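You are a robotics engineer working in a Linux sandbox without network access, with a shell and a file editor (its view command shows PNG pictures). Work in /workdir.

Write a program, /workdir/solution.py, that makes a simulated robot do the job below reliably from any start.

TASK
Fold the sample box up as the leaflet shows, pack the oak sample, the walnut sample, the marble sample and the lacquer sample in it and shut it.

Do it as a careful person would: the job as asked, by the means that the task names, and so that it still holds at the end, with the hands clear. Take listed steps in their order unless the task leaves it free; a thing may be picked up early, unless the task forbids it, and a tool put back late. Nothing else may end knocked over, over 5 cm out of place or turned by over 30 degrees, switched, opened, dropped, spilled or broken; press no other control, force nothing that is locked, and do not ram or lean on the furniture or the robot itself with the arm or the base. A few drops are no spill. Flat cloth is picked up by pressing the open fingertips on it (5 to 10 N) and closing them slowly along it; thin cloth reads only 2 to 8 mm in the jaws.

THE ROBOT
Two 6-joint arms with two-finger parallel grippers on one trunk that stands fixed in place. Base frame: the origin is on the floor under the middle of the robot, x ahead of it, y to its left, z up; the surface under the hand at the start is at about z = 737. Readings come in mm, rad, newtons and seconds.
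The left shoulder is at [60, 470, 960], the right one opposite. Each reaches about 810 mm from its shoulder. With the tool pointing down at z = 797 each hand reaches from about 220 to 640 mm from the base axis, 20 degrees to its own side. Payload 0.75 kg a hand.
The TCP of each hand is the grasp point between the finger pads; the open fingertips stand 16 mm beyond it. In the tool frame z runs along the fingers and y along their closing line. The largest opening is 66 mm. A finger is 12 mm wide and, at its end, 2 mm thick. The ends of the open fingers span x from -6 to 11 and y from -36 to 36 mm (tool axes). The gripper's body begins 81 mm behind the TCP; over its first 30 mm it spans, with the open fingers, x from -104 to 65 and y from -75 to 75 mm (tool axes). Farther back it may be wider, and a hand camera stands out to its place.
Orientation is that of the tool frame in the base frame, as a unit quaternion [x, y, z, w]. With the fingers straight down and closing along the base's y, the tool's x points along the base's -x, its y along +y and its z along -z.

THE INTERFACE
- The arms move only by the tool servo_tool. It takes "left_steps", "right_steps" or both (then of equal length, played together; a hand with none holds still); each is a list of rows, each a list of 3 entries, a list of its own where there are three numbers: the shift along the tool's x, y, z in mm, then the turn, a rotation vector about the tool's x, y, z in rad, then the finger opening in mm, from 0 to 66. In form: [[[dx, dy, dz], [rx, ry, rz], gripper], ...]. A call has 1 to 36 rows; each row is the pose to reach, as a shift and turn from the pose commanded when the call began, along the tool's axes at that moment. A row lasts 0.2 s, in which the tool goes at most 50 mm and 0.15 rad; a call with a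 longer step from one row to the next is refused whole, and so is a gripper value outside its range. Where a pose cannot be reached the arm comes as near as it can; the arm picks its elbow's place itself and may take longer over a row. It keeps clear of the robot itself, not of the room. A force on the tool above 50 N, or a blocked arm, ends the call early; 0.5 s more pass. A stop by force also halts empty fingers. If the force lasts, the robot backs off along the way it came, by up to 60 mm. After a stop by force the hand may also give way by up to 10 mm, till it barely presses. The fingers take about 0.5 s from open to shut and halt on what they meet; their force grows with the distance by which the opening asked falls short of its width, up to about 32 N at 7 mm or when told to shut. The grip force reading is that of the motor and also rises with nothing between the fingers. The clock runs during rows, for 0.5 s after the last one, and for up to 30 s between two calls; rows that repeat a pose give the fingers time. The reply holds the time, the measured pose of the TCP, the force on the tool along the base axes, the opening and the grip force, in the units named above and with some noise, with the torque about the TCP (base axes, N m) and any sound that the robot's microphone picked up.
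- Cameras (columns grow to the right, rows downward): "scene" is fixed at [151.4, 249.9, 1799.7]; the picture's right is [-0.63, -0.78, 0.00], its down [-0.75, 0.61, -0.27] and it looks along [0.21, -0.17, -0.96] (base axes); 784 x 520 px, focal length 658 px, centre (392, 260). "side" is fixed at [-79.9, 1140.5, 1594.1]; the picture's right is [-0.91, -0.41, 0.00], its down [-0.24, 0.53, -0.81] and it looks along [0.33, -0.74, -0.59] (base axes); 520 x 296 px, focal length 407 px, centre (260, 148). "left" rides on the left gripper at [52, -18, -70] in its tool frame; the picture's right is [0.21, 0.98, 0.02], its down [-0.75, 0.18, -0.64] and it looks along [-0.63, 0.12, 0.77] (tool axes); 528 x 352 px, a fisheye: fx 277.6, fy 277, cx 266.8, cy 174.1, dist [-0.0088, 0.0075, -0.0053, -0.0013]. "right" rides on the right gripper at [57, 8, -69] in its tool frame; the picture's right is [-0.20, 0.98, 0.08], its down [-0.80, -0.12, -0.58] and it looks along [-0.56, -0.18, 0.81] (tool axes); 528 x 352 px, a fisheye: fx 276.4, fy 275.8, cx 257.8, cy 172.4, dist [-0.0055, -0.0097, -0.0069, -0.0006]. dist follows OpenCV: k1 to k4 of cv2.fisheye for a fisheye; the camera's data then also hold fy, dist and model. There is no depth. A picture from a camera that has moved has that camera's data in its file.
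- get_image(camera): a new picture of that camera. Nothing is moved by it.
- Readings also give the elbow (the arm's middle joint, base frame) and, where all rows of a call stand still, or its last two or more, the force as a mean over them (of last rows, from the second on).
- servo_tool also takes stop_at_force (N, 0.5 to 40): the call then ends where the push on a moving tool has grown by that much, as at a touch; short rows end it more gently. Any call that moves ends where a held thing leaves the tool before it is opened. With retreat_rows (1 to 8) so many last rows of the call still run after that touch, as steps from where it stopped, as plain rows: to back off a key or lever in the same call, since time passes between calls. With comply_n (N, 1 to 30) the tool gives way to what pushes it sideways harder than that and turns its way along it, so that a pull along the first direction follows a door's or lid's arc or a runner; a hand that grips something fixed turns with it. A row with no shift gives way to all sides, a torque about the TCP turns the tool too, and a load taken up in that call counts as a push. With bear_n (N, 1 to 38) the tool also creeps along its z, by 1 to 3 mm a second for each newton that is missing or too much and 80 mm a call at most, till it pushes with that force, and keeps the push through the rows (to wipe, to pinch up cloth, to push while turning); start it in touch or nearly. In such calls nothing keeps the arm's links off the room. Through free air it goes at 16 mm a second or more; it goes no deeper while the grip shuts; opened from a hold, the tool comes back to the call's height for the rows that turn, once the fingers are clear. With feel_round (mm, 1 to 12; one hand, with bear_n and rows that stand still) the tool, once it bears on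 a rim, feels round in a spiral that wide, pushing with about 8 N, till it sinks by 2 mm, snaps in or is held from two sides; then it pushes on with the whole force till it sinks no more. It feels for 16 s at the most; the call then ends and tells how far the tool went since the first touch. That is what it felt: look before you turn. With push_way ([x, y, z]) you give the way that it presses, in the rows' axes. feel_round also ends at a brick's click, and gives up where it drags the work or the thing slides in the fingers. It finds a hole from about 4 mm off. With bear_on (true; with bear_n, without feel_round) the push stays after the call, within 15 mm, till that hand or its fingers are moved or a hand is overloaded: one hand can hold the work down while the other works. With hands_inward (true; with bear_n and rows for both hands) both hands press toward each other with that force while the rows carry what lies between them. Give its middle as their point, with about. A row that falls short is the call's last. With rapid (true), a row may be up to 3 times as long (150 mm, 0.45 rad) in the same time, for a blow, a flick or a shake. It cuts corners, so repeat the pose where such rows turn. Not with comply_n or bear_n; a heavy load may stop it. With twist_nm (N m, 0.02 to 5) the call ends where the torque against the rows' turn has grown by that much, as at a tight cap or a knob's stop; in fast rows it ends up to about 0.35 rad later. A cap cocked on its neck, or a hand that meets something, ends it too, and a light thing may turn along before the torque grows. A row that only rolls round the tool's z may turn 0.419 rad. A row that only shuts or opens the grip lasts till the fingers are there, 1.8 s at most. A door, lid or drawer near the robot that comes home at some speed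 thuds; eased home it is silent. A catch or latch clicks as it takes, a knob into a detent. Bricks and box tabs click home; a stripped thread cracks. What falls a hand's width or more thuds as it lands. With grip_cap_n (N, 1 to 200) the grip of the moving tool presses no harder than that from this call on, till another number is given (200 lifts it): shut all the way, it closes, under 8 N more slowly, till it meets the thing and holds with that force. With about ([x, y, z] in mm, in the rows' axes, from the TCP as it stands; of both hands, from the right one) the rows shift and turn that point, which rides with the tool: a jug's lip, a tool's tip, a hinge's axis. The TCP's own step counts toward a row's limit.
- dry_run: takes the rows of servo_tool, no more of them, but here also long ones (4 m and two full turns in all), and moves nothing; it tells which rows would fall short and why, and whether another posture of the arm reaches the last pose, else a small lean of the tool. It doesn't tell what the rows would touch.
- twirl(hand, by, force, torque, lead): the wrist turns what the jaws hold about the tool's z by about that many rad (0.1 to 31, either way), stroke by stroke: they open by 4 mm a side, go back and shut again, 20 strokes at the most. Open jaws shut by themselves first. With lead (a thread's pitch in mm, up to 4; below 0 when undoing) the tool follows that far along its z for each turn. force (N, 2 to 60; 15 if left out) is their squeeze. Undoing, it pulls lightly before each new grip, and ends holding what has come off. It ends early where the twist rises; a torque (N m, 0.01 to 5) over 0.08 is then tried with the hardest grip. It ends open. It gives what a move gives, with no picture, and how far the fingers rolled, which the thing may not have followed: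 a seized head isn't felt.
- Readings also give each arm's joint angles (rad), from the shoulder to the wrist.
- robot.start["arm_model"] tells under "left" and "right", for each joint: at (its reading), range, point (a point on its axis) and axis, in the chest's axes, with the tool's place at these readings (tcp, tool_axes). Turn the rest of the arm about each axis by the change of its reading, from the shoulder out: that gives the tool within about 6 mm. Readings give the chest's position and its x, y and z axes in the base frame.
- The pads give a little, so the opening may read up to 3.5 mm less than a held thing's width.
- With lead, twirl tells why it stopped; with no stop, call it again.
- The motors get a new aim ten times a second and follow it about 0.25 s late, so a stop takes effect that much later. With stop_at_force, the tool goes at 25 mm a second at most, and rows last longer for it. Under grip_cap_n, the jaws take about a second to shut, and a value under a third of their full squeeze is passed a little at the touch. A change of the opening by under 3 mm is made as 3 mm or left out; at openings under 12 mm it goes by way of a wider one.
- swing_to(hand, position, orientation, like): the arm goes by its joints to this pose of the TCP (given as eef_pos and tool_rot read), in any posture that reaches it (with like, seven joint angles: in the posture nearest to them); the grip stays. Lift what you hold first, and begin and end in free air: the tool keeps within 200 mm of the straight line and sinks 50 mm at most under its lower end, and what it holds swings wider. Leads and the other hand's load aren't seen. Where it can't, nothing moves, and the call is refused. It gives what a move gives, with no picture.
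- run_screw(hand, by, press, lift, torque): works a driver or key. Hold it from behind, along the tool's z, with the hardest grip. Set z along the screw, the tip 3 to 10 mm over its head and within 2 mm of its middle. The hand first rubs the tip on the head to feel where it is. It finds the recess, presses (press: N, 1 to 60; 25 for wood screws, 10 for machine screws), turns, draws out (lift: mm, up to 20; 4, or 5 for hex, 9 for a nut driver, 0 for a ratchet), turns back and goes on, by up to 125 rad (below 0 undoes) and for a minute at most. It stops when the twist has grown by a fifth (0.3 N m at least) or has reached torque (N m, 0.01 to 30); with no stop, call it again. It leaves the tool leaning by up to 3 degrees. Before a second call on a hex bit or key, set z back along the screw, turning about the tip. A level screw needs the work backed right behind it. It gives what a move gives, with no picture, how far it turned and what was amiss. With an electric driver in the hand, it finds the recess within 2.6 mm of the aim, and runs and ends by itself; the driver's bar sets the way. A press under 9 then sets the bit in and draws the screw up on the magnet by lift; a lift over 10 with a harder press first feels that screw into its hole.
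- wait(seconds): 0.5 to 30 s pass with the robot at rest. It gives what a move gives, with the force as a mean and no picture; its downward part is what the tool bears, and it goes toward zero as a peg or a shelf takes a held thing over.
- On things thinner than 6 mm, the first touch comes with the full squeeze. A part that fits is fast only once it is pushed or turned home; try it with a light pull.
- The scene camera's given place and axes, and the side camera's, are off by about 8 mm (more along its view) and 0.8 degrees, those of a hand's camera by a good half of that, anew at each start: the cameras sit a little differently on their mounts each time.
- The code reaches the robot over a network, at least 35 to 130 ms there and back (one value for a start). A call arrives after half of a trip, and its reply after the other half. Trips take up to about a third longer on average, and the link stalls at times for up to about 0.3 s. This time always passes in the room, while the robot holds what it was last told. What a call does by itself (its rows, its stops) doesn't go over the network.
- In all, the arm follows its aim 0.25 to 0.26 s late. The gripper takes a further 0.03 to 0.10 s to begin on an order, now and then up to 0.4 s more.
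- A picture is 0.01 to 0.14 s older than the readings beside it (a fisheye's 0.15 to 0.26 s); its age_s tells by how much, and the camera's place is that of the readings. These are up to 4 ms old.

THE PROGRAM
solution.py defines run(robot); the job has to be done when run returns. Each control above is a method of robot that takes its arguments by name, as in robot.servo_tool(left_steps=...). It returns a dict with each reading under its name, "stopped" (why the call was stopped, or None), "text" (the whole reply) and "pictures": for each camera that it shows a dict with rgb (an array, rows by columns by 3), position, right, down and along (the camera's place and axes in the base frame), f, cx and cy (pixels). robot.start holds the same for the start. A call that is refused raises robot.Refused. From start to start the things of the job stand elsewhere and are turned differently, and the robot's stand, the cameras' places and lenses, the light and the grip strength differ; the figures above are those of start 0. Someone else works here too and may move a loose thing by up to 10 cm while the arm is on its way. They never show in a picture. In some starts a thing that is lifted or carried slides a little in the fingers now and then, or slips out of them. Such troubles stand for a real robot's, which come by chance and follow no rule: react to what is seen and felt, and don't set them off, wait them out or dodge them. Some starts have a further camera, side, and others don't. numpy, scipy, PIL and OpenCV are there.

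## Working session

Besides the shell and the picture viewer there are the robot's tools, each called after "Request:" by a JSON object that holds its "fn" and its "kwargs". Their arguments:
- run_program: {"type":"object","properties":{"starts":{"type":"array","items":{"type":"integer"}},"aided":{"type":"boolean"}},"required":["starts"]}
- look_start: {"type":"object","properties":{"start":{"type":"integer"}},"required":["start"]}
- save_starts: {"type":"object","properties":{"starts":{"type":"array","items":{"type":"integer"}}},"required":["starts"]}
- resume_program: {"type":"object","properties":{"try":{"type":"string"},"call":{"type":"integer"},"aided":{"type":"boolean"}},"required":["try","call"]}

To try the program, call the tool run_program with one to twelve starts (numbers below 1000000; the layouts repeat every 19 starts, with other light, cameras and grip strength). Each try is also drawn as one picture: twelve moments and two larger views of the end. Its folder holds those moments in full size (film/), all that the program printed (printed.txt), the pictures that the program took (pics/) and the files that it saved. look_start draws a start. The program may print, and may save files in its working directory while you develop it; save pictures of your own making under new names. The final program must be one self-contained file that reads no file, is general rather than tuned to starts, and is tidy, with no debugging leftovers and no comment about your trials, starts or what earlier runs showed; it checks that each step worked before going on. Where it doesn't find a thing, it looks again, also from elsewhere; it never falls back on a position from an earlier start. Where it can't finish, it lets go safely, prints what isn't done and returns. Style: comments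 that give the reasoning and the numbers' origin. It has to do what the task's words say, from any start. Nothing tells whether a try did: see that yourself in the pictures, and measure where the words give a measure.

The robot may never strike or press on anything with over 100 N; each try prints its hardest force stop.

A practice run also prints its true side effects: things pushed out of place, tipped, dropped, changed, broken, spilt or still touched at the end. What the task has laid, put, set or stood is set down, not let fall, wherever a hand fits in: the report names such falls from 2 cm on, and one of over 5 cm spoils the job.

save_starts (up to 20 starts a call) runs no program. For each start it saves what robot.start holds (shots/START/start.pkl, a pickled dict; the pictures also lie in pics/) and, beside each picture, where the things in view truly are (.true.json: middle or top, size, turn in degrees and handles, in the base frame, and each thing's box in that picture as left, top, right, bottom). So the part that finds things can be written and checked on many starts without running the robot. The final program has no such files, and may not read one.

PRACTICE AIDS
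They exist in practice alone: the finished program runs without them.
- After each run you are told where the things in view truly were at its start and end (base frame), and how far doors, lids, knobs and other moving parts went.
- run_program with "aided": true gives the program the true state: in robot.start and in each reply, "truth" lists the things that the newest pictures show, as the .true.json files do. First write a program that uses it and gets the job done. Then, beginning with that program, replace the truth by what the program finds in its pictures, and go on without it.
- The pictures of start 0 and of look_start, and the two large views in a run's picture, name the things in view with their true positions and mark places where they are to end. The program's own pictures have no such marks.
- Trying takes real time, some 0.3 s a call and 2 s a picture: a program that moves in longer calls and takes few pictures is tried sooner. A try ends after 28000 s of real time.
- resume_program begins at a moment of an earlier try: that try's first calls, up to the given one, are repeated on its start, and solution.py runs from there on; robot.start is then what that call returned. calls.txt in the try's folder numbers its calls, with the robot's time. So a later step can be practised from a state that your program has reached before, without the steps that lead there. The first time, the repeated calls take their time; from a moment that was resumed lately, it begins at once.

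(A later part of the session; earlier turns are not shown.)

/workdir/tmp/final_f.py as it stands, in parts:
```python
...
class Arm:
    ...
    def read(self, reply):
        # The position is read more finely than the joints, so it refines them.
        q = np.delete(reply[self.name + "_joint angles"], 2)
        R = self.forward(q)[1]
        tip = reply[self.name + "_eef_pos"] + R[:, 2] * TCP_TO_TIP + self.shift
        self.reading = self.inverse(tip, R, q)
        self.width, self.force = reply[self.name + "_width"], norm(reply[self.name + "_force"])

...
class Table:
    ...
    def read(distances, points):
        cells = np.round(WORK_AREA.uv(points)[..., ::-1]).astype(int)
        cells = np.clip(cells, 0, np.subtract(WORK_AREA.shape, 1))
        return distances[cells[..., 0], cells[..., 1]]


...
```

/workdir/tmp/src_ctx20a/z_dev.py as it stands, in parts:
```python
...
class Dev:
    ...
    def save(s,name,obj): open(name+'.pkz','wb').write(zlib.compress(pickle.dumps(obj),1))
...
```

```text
truly, parts that move: sample box front wall turns from 90 (shut) to 0 (open) degrees: -0 at the start, -0.1 to 93 on the way, 89.4 at the end; sample box wall top turns from 90 (shut) to 0 (open) degrees: -0 at the start, -0 to 93.9 on the way, 90.2 at the end; sample box inner wall turns from 90 (shut) to 0 (open) degrees: 0 at the start, -0.3 to 122.2 on the way, 89 at the end; sample box left front ear turns from 90 (shut) to 0 (open) degrees: -0 at the start, -0.5 to 143.9 on the way, 89.6 at the end; sample box right front ear turns from 90 (shut) to 0 (open) degrees: -0 at the start, -5.8 to 146.8 on the way, 89.6 at the end; sample box left side turns from 90 (shut) to 0 (open) degrees: 0 at the start, 0 to 134.4 on the way, 89.6 at the end; sample box right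 side turns from 90 (shut) to 0 (open) degrees: 0 at the start, 0 to 137.3 on the way, 89.6 at the end; sample box back wall turns from 90 (shut) to 0 (open) degrees: -0 at the start, -0.7 to 90.6 on the way, 87.4 at the end

start 6006: the program ran to its end; ended at 1864 s after 813 calls; force stops 0; side effects: none; picture: runs/160_start6006/film.png
truly, at the start (base frame, mm): sample box middle [481.0, 190.0, 733.0], turned 13.0 degrees; oak sample middle [457.0, -168.0, 740.0], turned -19.0 degrees; sample box inside top [480.0, 191.0, 734.0], turned 13.0 degrees; walnut sample middle [305.0, -159.0, 740.0], turned 94.0 degrees; marble sample middle [531.0, -239.0, 740.0], turned -91.0 degrees; lacquer sample middle [364.0, -62.0, 740.0], turned -152.0 degrees; sample box left side middle [368.0, 165.0, 733.0], turned to 0.0 degrees (shut 90.0, open 0.0); sample box left back ear middle [344.0, 272.0, 733.0], turned to 0.0 degrees (shut 90.0, open 0.0); sample box left front ear middle [392.0, 55.0, 733.0], turned to -0.0 degrees (shut 90.0, open 0.0); sample box back wall middle [457.0, 298.0, 733.0], turned to -0.0 degrees (shut 90.0, open 0.0); sample box front wall middle [505.0, 82.0, 733.0], turned to -0.0 degrees (shut 90.0, open 0.0); sample box left lid wing middle [330.0, 381.0, 733.0], turned to 0.0 degrees (shut 90.0, open 0.0); sample box wall top middle [511.0, 55.0, 733.0], turned to -0.0 degrees (shut 90.0, open 0.0); sample box inner wall middle [517.0, 29.0, 733.0], turned to 0.0 degrees (shut 90.0, open 0.0); sample box lid middle [434.0, 401.0, 733.0], turned to 0.0 degrees (shut 90.0, open 0.0); sample box right side middle [594.0, 215.0, 733.0], turned to 0.0 degrees (shut 90.0, open 0.0)
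truly, at the end (base frame, mm): sample box middle [394.0, -43.0, 733.0], turned 0.0 degrees; oak sample middle [429.0, -2.0, 743.0], turned -2.0 degrees; sample box inside top [394.0, -41.0, 734.0], turned 0.0 degrees; walnut sample middle [365.0, -1.0, 743.0], turned -180.0 degrees; marble sample middle [363.0, -72.0, 743.0], turned -179.0 degrees; lacquer sample middle [429.0, -71.0, 743.0], turned 0.0 degrees; sample box wall top middle [394.0, -126.0, 781.0], turned to 88.0 degrees (shut 90.0, open 0.0); sample box left front ear middle [332.0, -126.0, 757.0], turned to 89.6 degrees (shut 90.0, open 0.0); sample box front wall middle [394.0, -129.0, 757.0], turned to 89.4 degrees (shut 90.0, open 0.0); sample box inner wall middle [394.0, -122.0, 758.0], turned to 91.1 degrees (shut 90.0, open 0.0); sample box lid flap middle [394.0, -118.0, 761.0], turned to 87.0 degrees (shut 90.0, open 0.0); sample box right front ear middle [457.0, -126.0, 757.0], turned to 89.6 degrees (shut 90.0, open 0.0); sample box left side middle [302.0, -43.0, 757.0], turned to 89.4 degrees (shut 90.0, open 0.0); sample box left lid wing middle [308.0, -39.0, 762.0], turned to 91.7 degrees (shut 90.0, open 0.0); sample box left back ear middle [329.0, 41.0, 757.0], turned to 89.4 degrees (shut 90.0, open 0.0); sample box lid middle [394.0, -36.0, 781.0], turned to 92.6 degrees (shut 90.0, open 0.0)
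truly, parts that move: sample box left side turns from 90 (shut) to 0 (open) degrees: 0 at the start, 0 to 132.1 on the way, 89.4 at the end; sample box left back ear turns from 90 (shut) to 0 (open) degrees: 0 at the start, 0 to 152.8 on the way, 89.4 at the end; sample box left front ear turns from 90 (shut) to 0 (open) degrees: -0 at the start, -0 to 146.3 on the way, 89.6 at the end; sample box back wall turns from 90 (shut) to 0 (open) degrees: -0 at the start, -1.3 to 90.6 on the way, 87.4 at the end; sample box front wall turns from 90 (shut) to 0 (open) degrees: -0 at the start, -0.1 to 90.6 on the way, 89.4 at the end; sample box left lid wing turns from 90 (shut) to 0 (open) degrees: 0 at the start, -0.1 to 153.9 on the way, 91.7 at the end; sample box wall top turns from 90 (shut) to 0 (open) degrees: -0 at the start, -0 to 94 on the way, 88 at the end; sample box inner wall turns from 90 (shut) to 0 (open) degrees: 0 at the start, -1.4 to 124.6 on the way, 91.1 at the end

start 6009: the program ran to its end; ended at 2158 s after 960 calls; force stops 0; side effects: none; picture: runs/160_start6009/film.png
truly, at the start (base frame, mm): sample box middle [304.0, 249.0, 746.0], turned 48.0 degrees; oak sample middle [579.0, 3.0, 753.0], turned 156.0 degrees; sample box inside top [303.0, 250.0, 748.0], turned 48.0 degrees; walnut sample middle [547.0, -100.0, 753.0], turned -81.0 degrees; marble sample middle [604.0, 117.0, 753.0], turned -145.0 degrees; lacquer sample middle [442.0, -24.0, 753.0], turned 88.0 degrees; sample box left front ear middle [311.0, 88.0, 746.0], turned to -0.0 degrees (shut 90.0, open 0.0); sample box front wall middle [387.0, 176.0, 746.0], turned to -0.0 degrees (shut 90.0, open 0.0); sample box left side middle [227.0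, 163.0, 746.0], turned to 0.0 degrees (shut 90.0, open 0.0); sample box wall top middle [407.0, 157.0, 746.0], turned to -0.0 degrees (shut 90.0, open 0.0); sample box inner wall middle [427.0, 140.0, 746.0], turned to 0.0 degrees (shut 90.0, open 0.0); sample box right front ear middle [465.0, 261.0, 746.0], turned to -0.0 degrees (shut 90.0, open 0.0); sample box right side middle [381.0, 336.0, 746.0], turned to 0.0 degrees (shut 90.0, open 0.0); sample box back wall middle [221.0, 323.0, 746.0], turned to -0.0 degrees (shut 90.0, open 0.0); sample box left back ear middle [145.0, 236.0, 746.0], turned to 0.0 degrees (shut 90.0, open 0.0); sample box right back ear middle [298.0, 409.0, 746.0], turned to 0.0 degrees (shut 90.0, open 0.0)
truly, at the end (base frame, mm): sample box middle [416.0, -21.0, 746.0], turned 8.0 degrees; oak sample middle [443.0, 27.0, 756.0], turned -173.0 degrees; sample box inside top [416.0, -19.0, 748.0], turned 8.0 degrees; walnut sample middle [379.0, 14.0, 756.0], turned 8.0 degrees; marble sample middle [454.0, -41.0, 756.0], turned -172.0 degrees; lacquer sample middle [386.0, -50.0, 756.0], turned -169.0 degrees; leaflet middle [497.0, 554.0, 877.0], turned -49.0 degrees; sample box left front ear middle [366.0, -112.0, 771.0], turned to 89.6 degrees (shut 90.0, open 0.0); sample box wall top middle [427.0, -103.0, 794.0], turned to 93.1 degrees (shut 90.0, open 0.0); sample box front wall middle [428.0, -107.0, 770.0], turned to 89.4 degrees (shut 90.0, open 0.0); sample box inner wall middle [427.0, -99.0, 770.0], turned to 86.0 degrees (shut 90.0, open 0.0); sample box lid flap middle [426.0, -95.0, 774.0], turned to 86.8 degrees (shut 90.0, open 0.0); sample box left back ear middle [341.0, 53.0, 770.0], turned to 89.4 degrees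 (shut 90.0, open 0.0); sample box back wall middle [404.0, 66.0, 770.0], turned to 87.4 degrees (shut 90.0, open 0.0); sample box right front ear middle [489.0, -95.0, 771.0], turned to 89.6 degrees (shut 90.0, open 0.0); sample box left side middle [325.0, -33.0, 770.0], turned to 89.6 degrees (shut 90.0, open 0.0)
truly, parts that move: sample box left front ear turns from 90 (shut) to 0 (open) degrees: -0 at the start, -3.1 to 144.6 on the way, 89.6 at the end; sample box front wall turns from 90 (shut) to 0 (open) degrees: -0 at the start, -0.1 to 93.4 on the way, 89.4 at the end; sample box left side turns from 90 (shut) to 0 (open) degrees: 0 at the start, 0 to 136 on the way, 89.6 at the end; sample box wall top turns from 90 (shut) to 0 (open) degrees: -0 at the start, -0 to 98.1 on the way, 93.1 at the end; sample box inner wall turns from 90 (shut) to 0 (open) degrees: 0 at the start, -0.4 to 107.2 on the way, 86 at the end; sample box right front ear turns from 90 (shut) to 0 (open) degrees: -0 at the start, -0.9 to 151.8 on the way, 89.6 at the end; sample box right side turns from 90 (shut) to 0 (open) degrees: 0 at the start, 0 to 134.3 on the way, 89.6 at the end; sample box back wall turns from 90 (shut) to 0 (open) degrees: -0 at the start, -1.7 to 90.6 on the way, 87.4 at the end

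start 6014: the program ran to its end; ended at 1825 s after 772 calls; force stops 0; side effects: none; picture: runs/160_start6014/film.png
truly, at the start (base frame, mm): sample box middle [321.0, 123.0, 738.0], turned 24.0 degrees; oak sample middle [632.0, -154.0, 745.0], turned 67.0 degrees; sample box inside top [321.0, 124.0, 740.0], turned 24.0 degrees; walnut sample middle [515.0, 144.0, 745.0], turned -55.0 degrees; marble sample middle [453.0, -104.0, 745.0], turned -92.0 degrees; lacquer sample middle [536.0, -8.0, 745.0], turned 119.0 degrees; sample box right back ear middle [381.0, 271.0, 738.0], turned to 0.0 degrees (shut 90.0, open 0.0); sample box right side middle [427.0, 170.0, 738.0], turned to 0.0 degrees (shut 90.0, open 0.0); sample box back wall middle [276.0, 224.0, 738.0], turned to -0.0 degrees (shut 90.0, open 0.0); sample box right lid wing middle [327.0, 366.0, 738.0], turned to 0.0 degrees (shut 90.0, open 0.0); sample box inner wall middle [389.0, -28.0, 738.0], turned to 0.0 degrees (shut 90.0, open 0.0); sample box left front ear middle [262.0, -27.0, 738.0], turned to -0.0 degrees (shut 90.0, open 0.0); sample box wall top middle [378.0, -3.0, 738.0], turned to -0.0 degrees (shut 90.0, open 0.0); leaflet middle [585.0, 408.0, 869.0], turned -50.0 degrees; sample box lid middle [232.0, 320.0, 738.0], turned to 0.0 degrees (shut 90.0, open 0.0); sample box front wall middle [367.0, 22.0, 738.0], turned to -0.0 degrees (shut 90.0, open 0.0)
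truly, at the end (base frame, mm): sample box middle [402.0, -15.0, 738.0], turned 0.0 degrees; oak sample middle [433.0, 25.0, 748.0], turned 179.0 degrees; sample box inside top [402.0, -14.0, 740.0], turned 0.0 degrees; walnut sample middle [365.0, 26.0, 748.0], turned 1.0 degrees; marble sample middle [366.0, -43.0, 748.0], turned 1.0 degrees; lacquer sample middle [432.0, -45.0, 748.0], turned 178.0 degrees; leaflet middle [585.0, 408.0, 869.0], turned -50.0 degrees; sample box wall top middle [401.0, -99.0, 786.0], turned to 88.4 degrees (shut 90.0, open 0.0); sample box left front ear middle [339.0, -99.0, 762.0], turned to 89.6 degrees (shut 90.0, open 0.0); sample box front wall middle [401.0, -102.0, 762.0], turned to 89.4 degrees (shut 90.0, open 0.0); sample box inner wall middle [401.0, -95.0, 763.0], turned to 90.8 degrees (shut 90.0, open 0.0); sample box lid flap middle [401.0, -90.0, 766.0], turned to 86.9 degrees (shut 90.0, open 0.0); sample box left back ear middle [337.0, 68.0, 762.0], turned to 89.4 degrees (shut 90.0, open 0.0); sample box back wall middle [402.0, 72.0, 762.0], turned to 87.4 degrees (shut 90.0, open 0.0); sample box right front ear middle [464.0, -99.0, 762.0], turned to 89.6 degrees (shut 90.0, open 0.0); sample box right back ear middle [467.0, 68.0, 762.0], turned to 89.4 degrees (shut 90.0, open 0.0)
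truly, parts that move: sample box right back ear turns from 90 (shut) to 0 (open) degrees: 0 at the start, -0.9 to 155.4 on the way, 89.4 at the end; sample box right side turns from 90 (shut) to 0 (open) degrees: 0 at the start, 0 to 134.6 on the way, 89.3 at the end; sample box back wall turns from 90 (shut) to 0 (open) degrees: -0 at the start, -2.6 to 90.6 on the way, 87.4 at the end; sample box right lid wing turns from 90 (shut) to 0 (open) degrees: 0 at the start, 0 to 152.2 on the way, 89.9 at the end; sample box inner wall turns from 90 (shut) to 0 (open) degrees: 0 at the start, -0.3 to 124.5 on the way, 90.8 at the end; sample box left front ear turns from 90 (shut) to 0 (open) degrees: -0 at the start, -5.9 to 144 on the way, 89.6 at the end; sample box wall top turns from 90 (shut) to 0 (open) degrees: -0 at the start, -0.1 to 93.9 on the way, 88.4 at the end; sample box lid turns from 90 (shut) to 0 (open) degrees: 0 at the start, -0.9 to 92.7 on the way, 92.7 at the end

start 6016: the program ran to its end; ended at 2304 s after 1068 calls; force stops 0; side effects: none; picture: runs/160_start6016/film.png
truly, at the start (base frame, mm): sample box middle [275.0, 244.0, 739.0], turned 43.0 degrees; oak sample middle [517.0, 18.0, 746.0], turned -51.0 degrees; sample box inside top [274.0, 245.0, 740.0], turned 43.0 degrees; walnut sample middle [426.0, 23.0, 746.0], turned -90.0 degrees; marble sample middle [566.0, 128.0, 746.0], turned -27.0 degrees; lacquer sample middle [546.0, 226.0, 746.0], turned -101.0 degrees; sample box right side middle [360.0, 323.0, 739.0], turned to 0.0 degrees (shut 90.0, open 0.0); leaflet middle [486.0, 574.0, 870.0], turned -42.0 degrees; sample box right back ear middle [284.0, 403.0, 739.0], turned to 0.0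 degrees (shut 90.0, open 0.0); sample box right front ear middle [437.0, 241.0, 739.0], turned to -0.0 degrees (shut 90.0, open 0.0); sample box back wall middle [200.0, 324.0, 739.0], turned to -0.0 degrees (shut 90.0, open 0.0); sample box front wall middle [351.0, 163.0, 739.0], turned to -0.0 degrees (shut 90.0, open 0.0); sample box right lid wing middle [202.0, 476.0, 739.0], turned to 0.0 degrees (shut 90.0, open 0.0); sample box wall top middle [370.0, 143.0, 739.0], turned to -0.0 degrees (shut 90.0, open 0.0); sample box left front ear middle [268.0, 83.0, 739.0], turned to -0.0 degrees (shut 90.0, open 0.0); sample box inner wall middle [388.0, 123.0, 739.0], turned to 0.0 degrees (shut 90.0, open 0.0)
truly, at the end (base frame, mm): sample box middle [424.0, 2.0, 739.0], turned 21.0 degrees; oak sample middle [442.0, 58.0, 749.0], turned 23.0 degrees; sample box inside top [424.0, 3.0, 740.0], turned 21.0 degrees; walnut sample middle [381.0, 35.0, 749.0], turned 21.0 degrees; marble sample middle [407.0, -31.0, 749.0], turned 22.0 degrees; lacquer sample middle [472.0, -19.0, 749.0], turned -159.0 degrees; leaflet middle [486.0, 574.0, 870.0], turned -42.0 degrees; sample box left front ear middle [396.0, -99.0, 763.0], turned to 89.6 degrees (shut 90.0, open 0.0); sample box back wall middle [393.0, 83.0, 763.0], turned to 87.3 degrees (shut 90.0, open 0.0); sample box wall top middle [455.0, -76.0, 787.0], turned to 89.6 degrees (shut 90.0, open 0.0); sample box right back ear middle [455.0, 103.0, 763.0], turned to 89.4 degrees (shut 90.0, open 0.0); sample box front wall middle [456.0, -79.0, 763.0], turned to 89.4 degrees (shut 90.0, open 0.0); sample box inner wall middle [453.0, -73.0, 763.0], turned to 89.5 degrees (shut 90.0, open 0.0); sample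 box lid flap middle [452.0, -69.0, 767.0], turned to 86.8 degrees (shut 90.0, open 0.0); sample box left side middle [339.0, -31.0, 763.0], turned to 89.3 degrees (shut 90.0, open 0.0); sample box left lid wing middle [342.0, -26.0, 768.0], turned to 91.2 degrees (shut 90.0, open 0.0)
truly, parts that move: sample box right side turns from 90 (shut) to 0 (open) degrees: 0 at the start, 0 to 135.3 on the way, 89.6 at the end; sample box right back ear turns from 90 (shut) to 0 (open) degrees: 0 at the start, -1.9 to 158.6 on the way, 89.4 at the end; sample box right front ear turns from 90 (shut) to 0 (open) degrees: -0 at the start, -4 to 156.1 on the way, 89.6 at the end; sample box back wall turns from 90 (shut) to 0 (open) degrees: -0 at the start, -2.9 to 90.6 on the way, 87.3 at the end; sample box front wall turns from 90 (shut) to 0 (open) degrees: -0 at the start, -0.2 to 91.2 on the way, 89.4 at the end; sample box right lid wing turns from 90 (shut) to 0 (open) degrees: 0 at the start, 0 to 146.2 on the way, 87.8 at the end; sample box wall top turns from 90 (shut) to 0 (open) degrees: -0 at the start, -0 to 94 on the way, 89.6 at the end; sample box left front ear turns from 90 (shut) to 0 (open) degrees: -0 at the start, -0.2 to 143.7 on the way, 89.6 at the end
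```

```bash
cd /workdir && ls runs/160_start6001/pics | grep png | tail -14; tail -14 runs/160_start6001/calls.txt; cat src/c_table.py
```

```text
539_left.png
541_left.png
544_right.png
549_left.png
555_left.png
557_left.png
559_left.png
561_left.png
565_right.png
567_right.png
569_right.png
571_right.png
573_right.png
579_left.png
517 1188.6 s servo_tool
518 1188.7 s get_image
519 1190.4 s servo_tool
520 1190.5 s get_image
521 1200.9 s servo_tool
522 1204.7 s servo_tool
523 1205.6 s servo_tool
524 1206.4 s servo_tool
525 1207.2 s servo_tool
526 1207.2 s get_image
527 1208.7 s servo_tool
528 1209.9 s servo_tool
529 1211.6 s servo_tool
530 1215.4 s servo_tool


# ---------------------------------------------------------------- table and samples

def well_exposed(views):
    return [view for view in views if not view.dazzled] or views


def merged(views, grid, heights):
    """Map of 1 where things lie at all of the heights, -1 for bare table, 0 for unseen."""
    total = weights = 1e-9
    for view in views:
        places = [view.project(grid.at_height(z)) for z in heights]
        seen = np.all([sample_at(view.hidden, uv, 1) == 0 for uv in places], axis=0)
        # A near camera shows more detail.
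        weight = seen * (view.focal[0] / norm(grid.at_height(heights[0]) - view.p)) ** 4
        total = total + weight * np.min([sample_at(view.thing, uv) for uv in places], axis=0)
        weights = weights + weight
    return np.float32(total / weights * (weights > 1e-6))


def distance_map(mask):
    return WORK_AREA.cell * ndimage.distance_transform_edt(mask == 0)


def beside_card(blank):
    """Map of the distance from the blank."""
    return distance_map(filled(WORK_AREA.uv(blank.rim()[0]), WORK_AREA.shape))


def within_card(blank):
    """Map of the distance from the edge of the panels that lie flat, measured inward."""
    flat = np.array([blank.height(panel) < 6 for panel in PANELS])[RIM_OWNER, None]
    return distance_map(1 - filled(WORK_AREA.uv(np.where(flat, blank.rim()[0], blank.place)), WORK_AREA.shape))


def largest_part(mask):
    labels, count = ndimage.label(mask)
    return labels == 1 + np.argmax(np.bincount(labels.ravel(), minlength=2)[1:]) if count else mask


def stand_balls(stand, table_z):
    """Balls over the stand's footprint and along its rim.

    It rises by 265 mm over 193 mm from its foot, the longest edge that faces the robot.
    """
    spots, cells = WORK_AREA.xy[stand], np.argwhere(stand)
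    depths = [spots @ cos_sin(bearing(spots.mean(axis=0)) + turn) for turn in range(-60, 61, 2)]
    depth = max((depth - depth.min() for depth in depths), key=lambda depth: (depth < 15).sum())
    on_rim = ~ndimage.binary_erosion(stand)[stand] & (cells % 3 == 0).any(axis=1)
    chosen = ((cells % 4 == 0).all(axis=1) | on_rim) & (depth < 193) & (spots[:, 0] < 760)
    return vec(*[(*spot, table_z + z, 14) for spot, top in zip(spots[chosen], 1.4 * depth[chosen])
                 for z in np.arange(top - 6, -7, -60)[:2]]).reshape(-1, 4)


class Table:
    """Where the table's top is, and what stands on it besides the blank and the samples."""

    def __init__(self, views, blank):
        grid = WORK_AREA
        self.z = blank.place[2]
        things = merged(well_exposed(views), grid, [self.z])
        covered = ndimage.binary_dilation(filled(grid.uv(blank.rim()[0]), grid.shape))
        bare = ndimage.binary_opening(things < -0.3, iterations=2)
        bare &= largest_part(bare | ndimage.binary_dilation(covered, iterations=2))
        top = np.zeros(grid.shape, np.uint8)
        cv2.fillConvexPoly(top, cv2.convexHull(np.argwhere(bare | covered)[:, ::-1].astype(np.int32)), 1)
        # Distance from the table's edge, negative beyond it.
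        self.inside = distance_map(1 - top) - distance_map(top)
        # Whatever is wider than two samples is the leaflet's stand.
        stand = ndimage.binary_closing(things > 0.3, iterations=1) & (top > 0) & ~covered
        stand &= ndimage.binary_dilation(ndimage.binary_erosion(stand, iterations=10),
                                         np.ones((3, 3)), iterations=14)
        stand = ndimage.binary_fill_holes(stand)
        stand[-1, -1] = True  # so that distances exist even without a stand
        self.from_stand = distance_map(stand)
        self.obstacles = stand_balls(stand, self.z)

    def bare(self, blank):
        """Points of the top that neither the blank nor the stand cover."""
        covered = filled(WORK_AREA.uv(blank.rim()[0]), WORK_AREA.shape)
        return WORK_AREA.at_height(self.z)[(self.inside > 5) & (self.from_stand > 10) & (covered == 0)][None]

    @staticmethod
    def read(distances, points):
        cells = np.round(WORK_AREA.uv(points)[..., ::-1]).astype(int)
        cells = np.clip(cells, 0, np.subtract(WORK_AREA.shape, 1))
        return distances[cells[..., 0], cells[..., 1]]


# `yaw` is the bearing of a sample's short sides, along which the jaws close on it.
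Sample = namedtuple("Sample", "p yaw size colour score")
SAMPLE_SIZE = vec(47, 60, 18)
SAMPLE_AREA = Grid((150, -540), (780, 700), 3)
# Red and blue against green, and lightness against the table, as logarithms; these
# are means over pictures in various light. The order is the one of the task.
SAMPLE_COLOURS = {"oak": vec(0.13, -0.32, 0.3), "walnut": vec(0.25, -0.26, -0.3),
                  "marble": vec(0, -0.03, 0.52), "lacquer": vec(-0.27, -0.16, 0.03)}


def sample_points(sample, offsets):
    """Points given along a sample's short side, its long side and up from its foot."""
    return sample.p + np.asarray(offsets, float) @ rot_z(sample.yaw).T


def sample_balls(samples):
    middles = [sample_points(sample, list(product((-13, 13), (-20, 0, 20), [5]))) for sample in samples]
    return np.vstack([NO_BALLS] + [np.column_stack([points, np.full(6, 16)]) for points in middles])


def spot_blocks(views, grid, z, match):
    """Blocks of a sample's size, the best matches first.

    `match(yaw, outside)` scores every cell of the grid as a block's middle; `outside`
    tells how far the cells around a block lie beyond its long and its short sides.
    """
    offsets = Grid((-48, -48), (49, 49), grid.cell).xy
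    shapes = list(product((0.94, 1, 1.06, 1.12), range(0, 180, 4)))
    scores = [match(yaw, abs(offsets @ rot_z(yaw)[:2, :2]) - SAMPLE_SIZE[:2] * scale / 2) for scale, yaw in shapes]
    score, shape, found = np.max(scores, axis=0), np.argmax(scores, axis=0), []
    while score.max() > 0.55:
        cell = np.unravel_index(score.argmax(), score.shape)
        scale, yaw = shapes[shape[cell]]
        sample = Sample(vec(*grid.xy[cell], z), yaw, SAMPLE_SIZE * scale, None, score.max())
        top = sample_points(sample, Grid((-16, -22), (17, 23), 4).at_height(SAMPLE_SIZE[2]))
        colours = np.vstack([view.seen_at(view.colour, top) for view in views])
        if len(colours):
            found.append(sample._replace(colour=np.median(colours, axis=0)))
        score[norm(grid.xy - sample.p[:2]) < 44] = 0
    return found


def spot_samples(views, table, blank, grid):
    """The samples that lie on the bare table."""
    views = well_exposed(views)
    things = merged(views, grid, [table.z + 2, table.z + SAMPLE_SIZE[2] - 2])
    elsewhere = ((table.read(table.inside, grid.xy) < -8) | (table.read(table.from_stand, grid.xy) == 0)
                 | (filled(grid.uv(blank.rim()[0]), grid.shape) > 0))
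    things[elsewhere] = -0.2

    def match(yaw, outside):
        block = np.interp(outside.max(axis=2), [-2, 1], [1, 0])
        ring = np.interp(outside.max(axis=2), [0, 2, 6, 8], [0, 1, 1, 0])
        return cv2.filter2D(things, -1, 0.65 * block / block.sum() - 0.35 * ring / ring.sum())

    return spot_blocks(views, grid, table.z, match)


def spot_on_card(view, blank, grid):
    """The samples that lie on flat card. Oak has the card's colour, so they are told by their outlines."""
    z = blank.place[2] + CARD
    uv = view.project(grid.at_height(z + SAMPLE_SIZE[2]))
    # Walnut is as dark as shaded card and differs from it only in tint, which is faint and grainy.
    colour = sample_at(view.colour, uv)
    colour[..., :2] = 3 * cv2.GaussianBlur(colour[..., :2], (0, 0), 0.8)
    dx, dy = np.gradient(colour, grid.cell, axis=(0, 1))
    # Edges as complex numbers: their angle is twice the direction, their size up to 1.
    edges = ((dx + 1j * dy) ** 2).sum(axis=2) / ((dx ** 2 + dy ** 2).sum(axis=2) + 0.02 ** 2)
    hidden = sample_at(view.hidden, uv, 1) > 0

    def match(yaw, outside):
        along = (edges * np.exp(-2j * np.radians(yaw))).real
        sides = np.maximum(1.5 - abs(outside), 0) * (outside[..., ::-1] < 0)
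        return np.min([cv2.filter2D(np.where(hidden, 0.4, along * sign), -1, sides[..., k] / sides[..., k].sum())
                       for k, sign in enumerate((1, -1))], axis=0)

    return [sample for sample in spot_blocks([view], grid, z, match) if Table.read(within_card(blank), sample.p) > 15]


def name_samples(found, names):
    """Give each name to the block whose colour fits it, all names taken together."""
    unlike = vec(*[[norm((sample.colour - SAMPLE_COLOURS[name]) * [1, 1, 0.5]) + 0.5 * (1 - sample.score)
                    for sample in found] for name in names]).reshape(len(names), len(found))
    return {names[i]: found[j] for i, j in zip(*linear_sum_assignment(unlike)) if unlike[i, j] < 0.45}
```

```bash
cd /workdir && python3 - <<'E'
from PIL import Image
import numpy as np, json
d='runs/160_start6001/pics/'
fs=['573_right','579_left','549_left','544_right']
ims=[np.array(Image.open(d+f+'.png').convert('RGB')) for f in fs]
Image.fromarray(np.vstack([np.hstack(ims[:2]),np.hstack(ims[2:])])).save('tmp/s.png')
for f in fs[:2]: print(open(d+f+'.json').read()[:700])
E
ls runs/160_start6001/pics | grep png | tr '\n' ' '
```

```text
{"position": [487.0, -58.4, 976.3], "right": [0.7357, 0.6078, 0.2989], "down": [0.5584, -0.7939, 0.2406], "along": [0.3835, -0.0101, -0.9234], "f": 270.0, "cx": 254.2, "cy": 171.2, "fy": 269.3, "dist": [-0.003, 0.0035, -0.0098, -0.0008], "model": "fisheye", "age_s": 0.202}
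{"position": [442.8, 13.6, 810.6], "right": [0.3827, 0.9221, 0.0565], "down": [0.2423, -0.1592, 0.9571], "along": [0.8915, -0.3526, -0.2843], "f": 267.1, "cx": 262.4, "cy": 175.0, "fy": 266.5, "dist": [0.0265, 0.0021, -0.0047, -0.0005], "model": "fisheye", "age_s": 0.227}
000_left.png 000_right.png 000_scene.png 000_side.png 006_scene.png 008_left.png 011_right.png 015_left.png 017_left.png 020_left.png 022_left.png 025_left.png 027_left.png 031_right.png 034_right.png 036_right.png 038_right.png 041_right.png 043_right.png 053_scene.png 055_right.png 061_right.png 077_right.png 080_right.png 098_right.png 106_left.png 113_left.png 116_left.png 118_left.png 120_left.png 124_right.png 132_left.png 139_left.png 141_left.png 144_left.png 146_left.png 149_right.png 156_left.png 163_left.png 165_left.png 168_left.png 170_left.png 173_right.png 175_right.png 178_right.png 180_right.png 182_right.png 190_left.png 197_left.png 199_left.png 201_left.png 203_left.png 207_right.png 215_left.png 221_left.png 223_left.png 226_left.png 228_left.png 231_right.png 244_left.png 246_left.png 249_left.png 251_left.png 254_right.png 262_left.png 268_left.png 270_left.png 273_left.png 275_left.png 278_right.png 280_right.png 282_right.png 284_right.png 286_right.png 293_left.png 299_left.png 301_left.png 304_left.png 306_left.png 309_right.png 316_left.png 323_left.png 325_left.png 327_left.png 329_left.png 333_right.png 337_left.png 343_left.png 345_left.png 348_left.png 350_left.png 353_right.png 357_left.png 364_left.png 366_left.png 368_left.png 370_left.png 373_right.png 375_right.png 377_right.png 379_right.png 382_right.png 387_left.png 393_left.png 395_left.png 397_left.png 400_left.png 403_right.png 410_left.png 416_left.png 418_left.png 421_left.png 423_left.png 426_right.png 433_left.png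 439_left.png 441_left.png 444_left.png 446_left.png 449_right.png 456_left.png 462_left.png 464_left.png 467_left.png 469_left.png 472_right.png 474_right.png 476_right.png 478_right.png 480_right.png 487_left.png 494_left.png 496_left.png 498_left.png 500_left.png 503_right.png 508_left.png 515_left.png 517_left.png 519_left.png 521_left.png 524_right.png 528_left.png 534_left.png 536_left.png 539_left.png 541_left.png 544_right.png 549_left.png 555_left.png 557_left.png 559_left.png 561_left.png 565_right.png 567_right.png 569_right.png 571_right.png 573_right.png 579_left.png 
```

View /workdir/tmp/s.png

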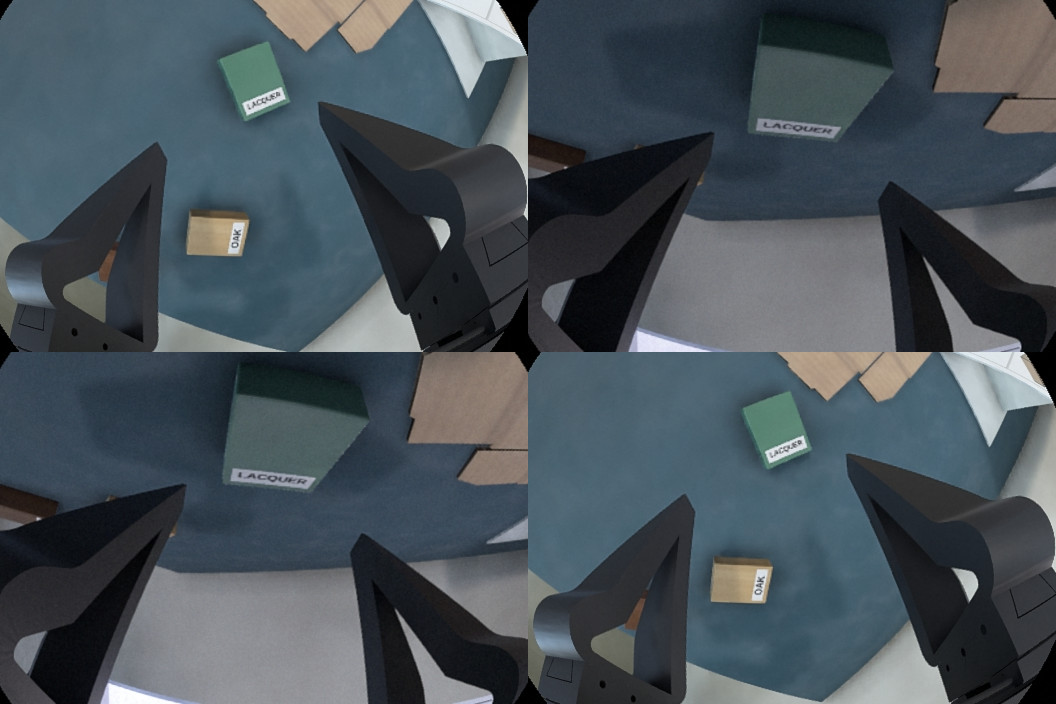

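```bash
cd /workdir && grep -n "class View" -A135 src/b_vision.py
```

```text
11:class View:
12-    """A picture, the place of its camera, and which pixels the robot itself hides."""
13-
14-    def __init__(self, picture, rig, arm=None):
15-        self.arm = arm
16-        self.rgb = np.asarray(picture["rgb"])
17-        self.focal = vec(picture["f"], picture.get("fy", picture["f"]))
18-        self.centre = vec(picture["cx"], picture["cy"]) - 0.5  # to pixel middles
19-        self.fisheye = list(picture["dist"]) if picture.get("model") == "fisheye" else None
20-        self.p = vec(*picture["position"])
21-        self.R = from_rotvec(to_rotvec(vec(picture["right"], picture["down"], picture["along"]).T))
22-        self.robot_balls = np.vstack([other.balls(other.q, other.width)
23-                                      for other in rig.arms if other is not arm])
24-        if arm:
25-            self.reading, self.width = arm.reading, arm.width
26-            tip, R = arm.forward(arm.reading)
27-            self.on_tool = R.T @ (self.p - tip + arm.shift), R.T @ self.R
28-        self.locate()
29-        self.develop()
30-
31-    def locate(self):
32-        """Place a hand's camera by the arm's calibration."""
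33-        if self.arm:
34-            tip, R = self.arm.forward(self.reading + self.arm.offset)
35-            self.p = tip + R @ (self.on_tool[0] + self.arm.mount[:3])
36-            self.R = R @ from_rotvec(self.arm.mount[3:]) @ self.on_tool[1]
37-
38-    def develop(self):
39-        """Colour ratios, which shadows hardly change, and the mask of hidden pixels."""
40-        smooth = cv2.GaussianBlur(self.rgb.astype(np.float32), (0, 0), 0.7)
41-        logs = np.log(smooth + 6)
42-        self.light = logs.mean(axis=2)
43-        self.tint = logs[..., ::2] - logs[..., 1:2]  # red and blue against green
44-        self.red_less_blue = smooth[..., 0] - smooth[..., 2]
45-        rows, columns = self.light.shape
46-        pixels = np.dstack(np.meshgrid(np.arange(0.5, columns, 2), np.arange(0.5, rows, 2)))
47-        rays = self.rays(pixels)
48-        to_balls = self.robot_balls[:, :3] - self.p
49-        tangent = np.sqrt(np.maximum(norm(to_balls) ** 2 - (self.robot_balls[:, 3] + 6) ** 2, 0))
50-        hidden = (rays @ to_balls.T > tangent).any(axis=2)
51-        for z in (PLATFORM_LOW, PLATFORM_HIGH):
52-            x = self.p[0] + rays[..., 0] * (z - self.p[2]) / np.minimum(rays[..., 2], -1e-3)
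53-            hidden |= (x < PLATFORM_X + 6) & (self.p[2] > z)
54-        if self.fisheye:
55-            hidden |= norm((pixels - self.centre) / self.focal) > 1.05  # the lens's dark rim
56-        self.hidden = cv2.resize(hidden.astype(np.float32), (columns, rows))
57-        self.over_table = np.ones_like(self.hidden)  # till the table has been found
58-        if self.arm:
59-            self.hide_fingers()
60-
61-    def hide_fingers(self):
62-        tip, R = self.arm.forward(self.reading + self.arm.offset)
63-        for k in (1, -1):
64-            rings = []
65-            for height in np.r_[-4, 0:100:6]:
66-                across = np.interp(height, [0, 55, 70, 95], [6, 22, 31, 25]) + 4
67-                thick = np.interp(height, [0, 45, 70], [2, 20, 25]) + 4
68-                ring = vec(*[(x, k * (self.width / 2 + y), -height)
69-                             for x in (-across, 0, across) for y in (-3, thick / 2, thick)])
70-                rings.append(self.project(tip + ring @ R.T))
71-            for pair in zip(rings, rings[1:]):
72-                cv2.fillConvexPoly(self.hidden, cv2.convexHull(np.vstack(pair).astype(np.int32)), 1)
73-
74-    def stretch(self, angle):
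75-        """The fisheye's distortion factor at an angle off its axis."""
76-        return np.polyval([*self.fisheye[::-1], 1], np.minimum(angle, 1.3) ** 2)
77-
78-    def lens(self, points):
79-        if self.fisheye:
80-            off_axis = np.hypot(points[..., 0], points[..., 1]) + 1e-9
81-            angle = np.arctan2(off_axis, points[..., 2])
82-            scale = angle * self.stretch(angle) / off_axis
83-        else:
84-            scale = 1 / np.maximum(points[..., 2], 1)
85-        return self.centre + self.focal * points[..., :2] * scale[..., None]
86-
87-    def project(self, points):
88-        return self.lens((points - self.p) @ self.R)
89-
90-    def rays(self, uv):
91-        flat = (uv - self.centre) / self.focal
92-        size = norm(flat)[..., None] + 1e-9
93-        angle = size / self.stretch(size / self.stretch(size)) if self.fisheye else np.arctan(size)
94-        return np.concatenate([flat / size * np.sin(angle), np.cos(angle)], -1) @ self.R.T
95-
96-    def seen_at(self, image, points):
97-        uv = self.project(points)
98-        return sample_at(image, uv)[sample_at(self.hidden, uv, 1) == 0]
99-
100-    def learn_colours(self, on_table, on_card=None):
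101-        """Take the table's tint from the bluest of some places, the card's from others.
102-
103-        `warmth` is then 0 on the table, 1 on card and about 0.4 on grey things.
104-        """
105-        red_less_blue = np.float32([1, -1])
106-        tints, lights = (self.seen_at(image, on_table) for image in (self.tint, self.light))
107-        if len(tints) < 100:
108-            self.hidden[:], tints, lights = 1, self.tint[0], self.light[0]
109-        blue = tints @ red_less_blue < np.percentile(tints @ red_less_blue, 6) + 0.15
110-        tint = np.median(tints[blue], axis=0)
111-        self.colour = np.dstack([self.tint, self.light - np.percentile(lights[blue], 85)])
112-        # Things differ from the table in tint or, like white marble, are far lighter.
113-        unlike = np.maximum(norm(self.tint - tint) / max(0.55 * norm(tint), 0.09),
114-                            self.colour[..., 2] / 0.25)
115-        self.thing = np.float32(np.interp(unlike, [0.75, 1.25], [-1, 1]))
116-        warmth = (self.tint - tint) @ red_less_blue
117-        card = [] if on_card is None else self.seen_at(warmth, on_card)
118-        self.warmth = warmth / (max(float(np.percentile(card, 60)), 0.4) if len(card) > 20 else 0.65)
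119-        # Overexposed card is white, while the table still keeps a little of its blue.
120-        glare = np.float32(np.interp(self.rgb.max(axis=2), [235, 250], [0, 1]))
121-        self.dazzled = self.seen_at(glare, on_table).sum() > 0.4 * len(tints)
122-        if len(card) > 20 and self.seen_at(glare, on_card).mean() > 0.1:
123-            self.warmth += glare * (np.clip(1 + self.red_less_blue / 22, 0, 1) - self.warmth)
124-        self.card = np.float32(np.interp(self.warmth, [0.15, 0.35, 0.55, 0.8], [-1, 0, 0, 1])
125-                               * (self.hidden == 0))
126-
127-
128-# ---------------------------------------------------------------- the blank
129-
130-# The blank as measured in calibrated pictures of it. Each panel has the panel it
131-# hangs on, the bearing in which it leaves its crease, the crease's distance from the
132-# origin along that bearing, and its outline in the flat blank.
133-Panel = namedtuple("Panel", "parent outward crease outline")
134-CARD = 3.0  # thickness; the creases lie halfway through it
135-
136-
137-def mirrored(half):
138-    return half + [(-x, y) for x, y in half[::-1]]
139-
140-
141-def cut_panels():
142-    panels = {
143-        "floor": Panel(None, 0, 0, mirrored([(91.5, -86.5), (91.5, 86.5)])),
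144-        "front wall": Panel("floor", -90, 86.5, mirrored([(91.5, -134.6), (91.5, -86.5)])),
145-        "wall top": Panel("front wall", -90, 134.6, mirrored([(88.5, -141.5), (88.5, -134.6)])),
146-        "inner wall": Panel("wall top", -90, 141.5, mirrored(
```

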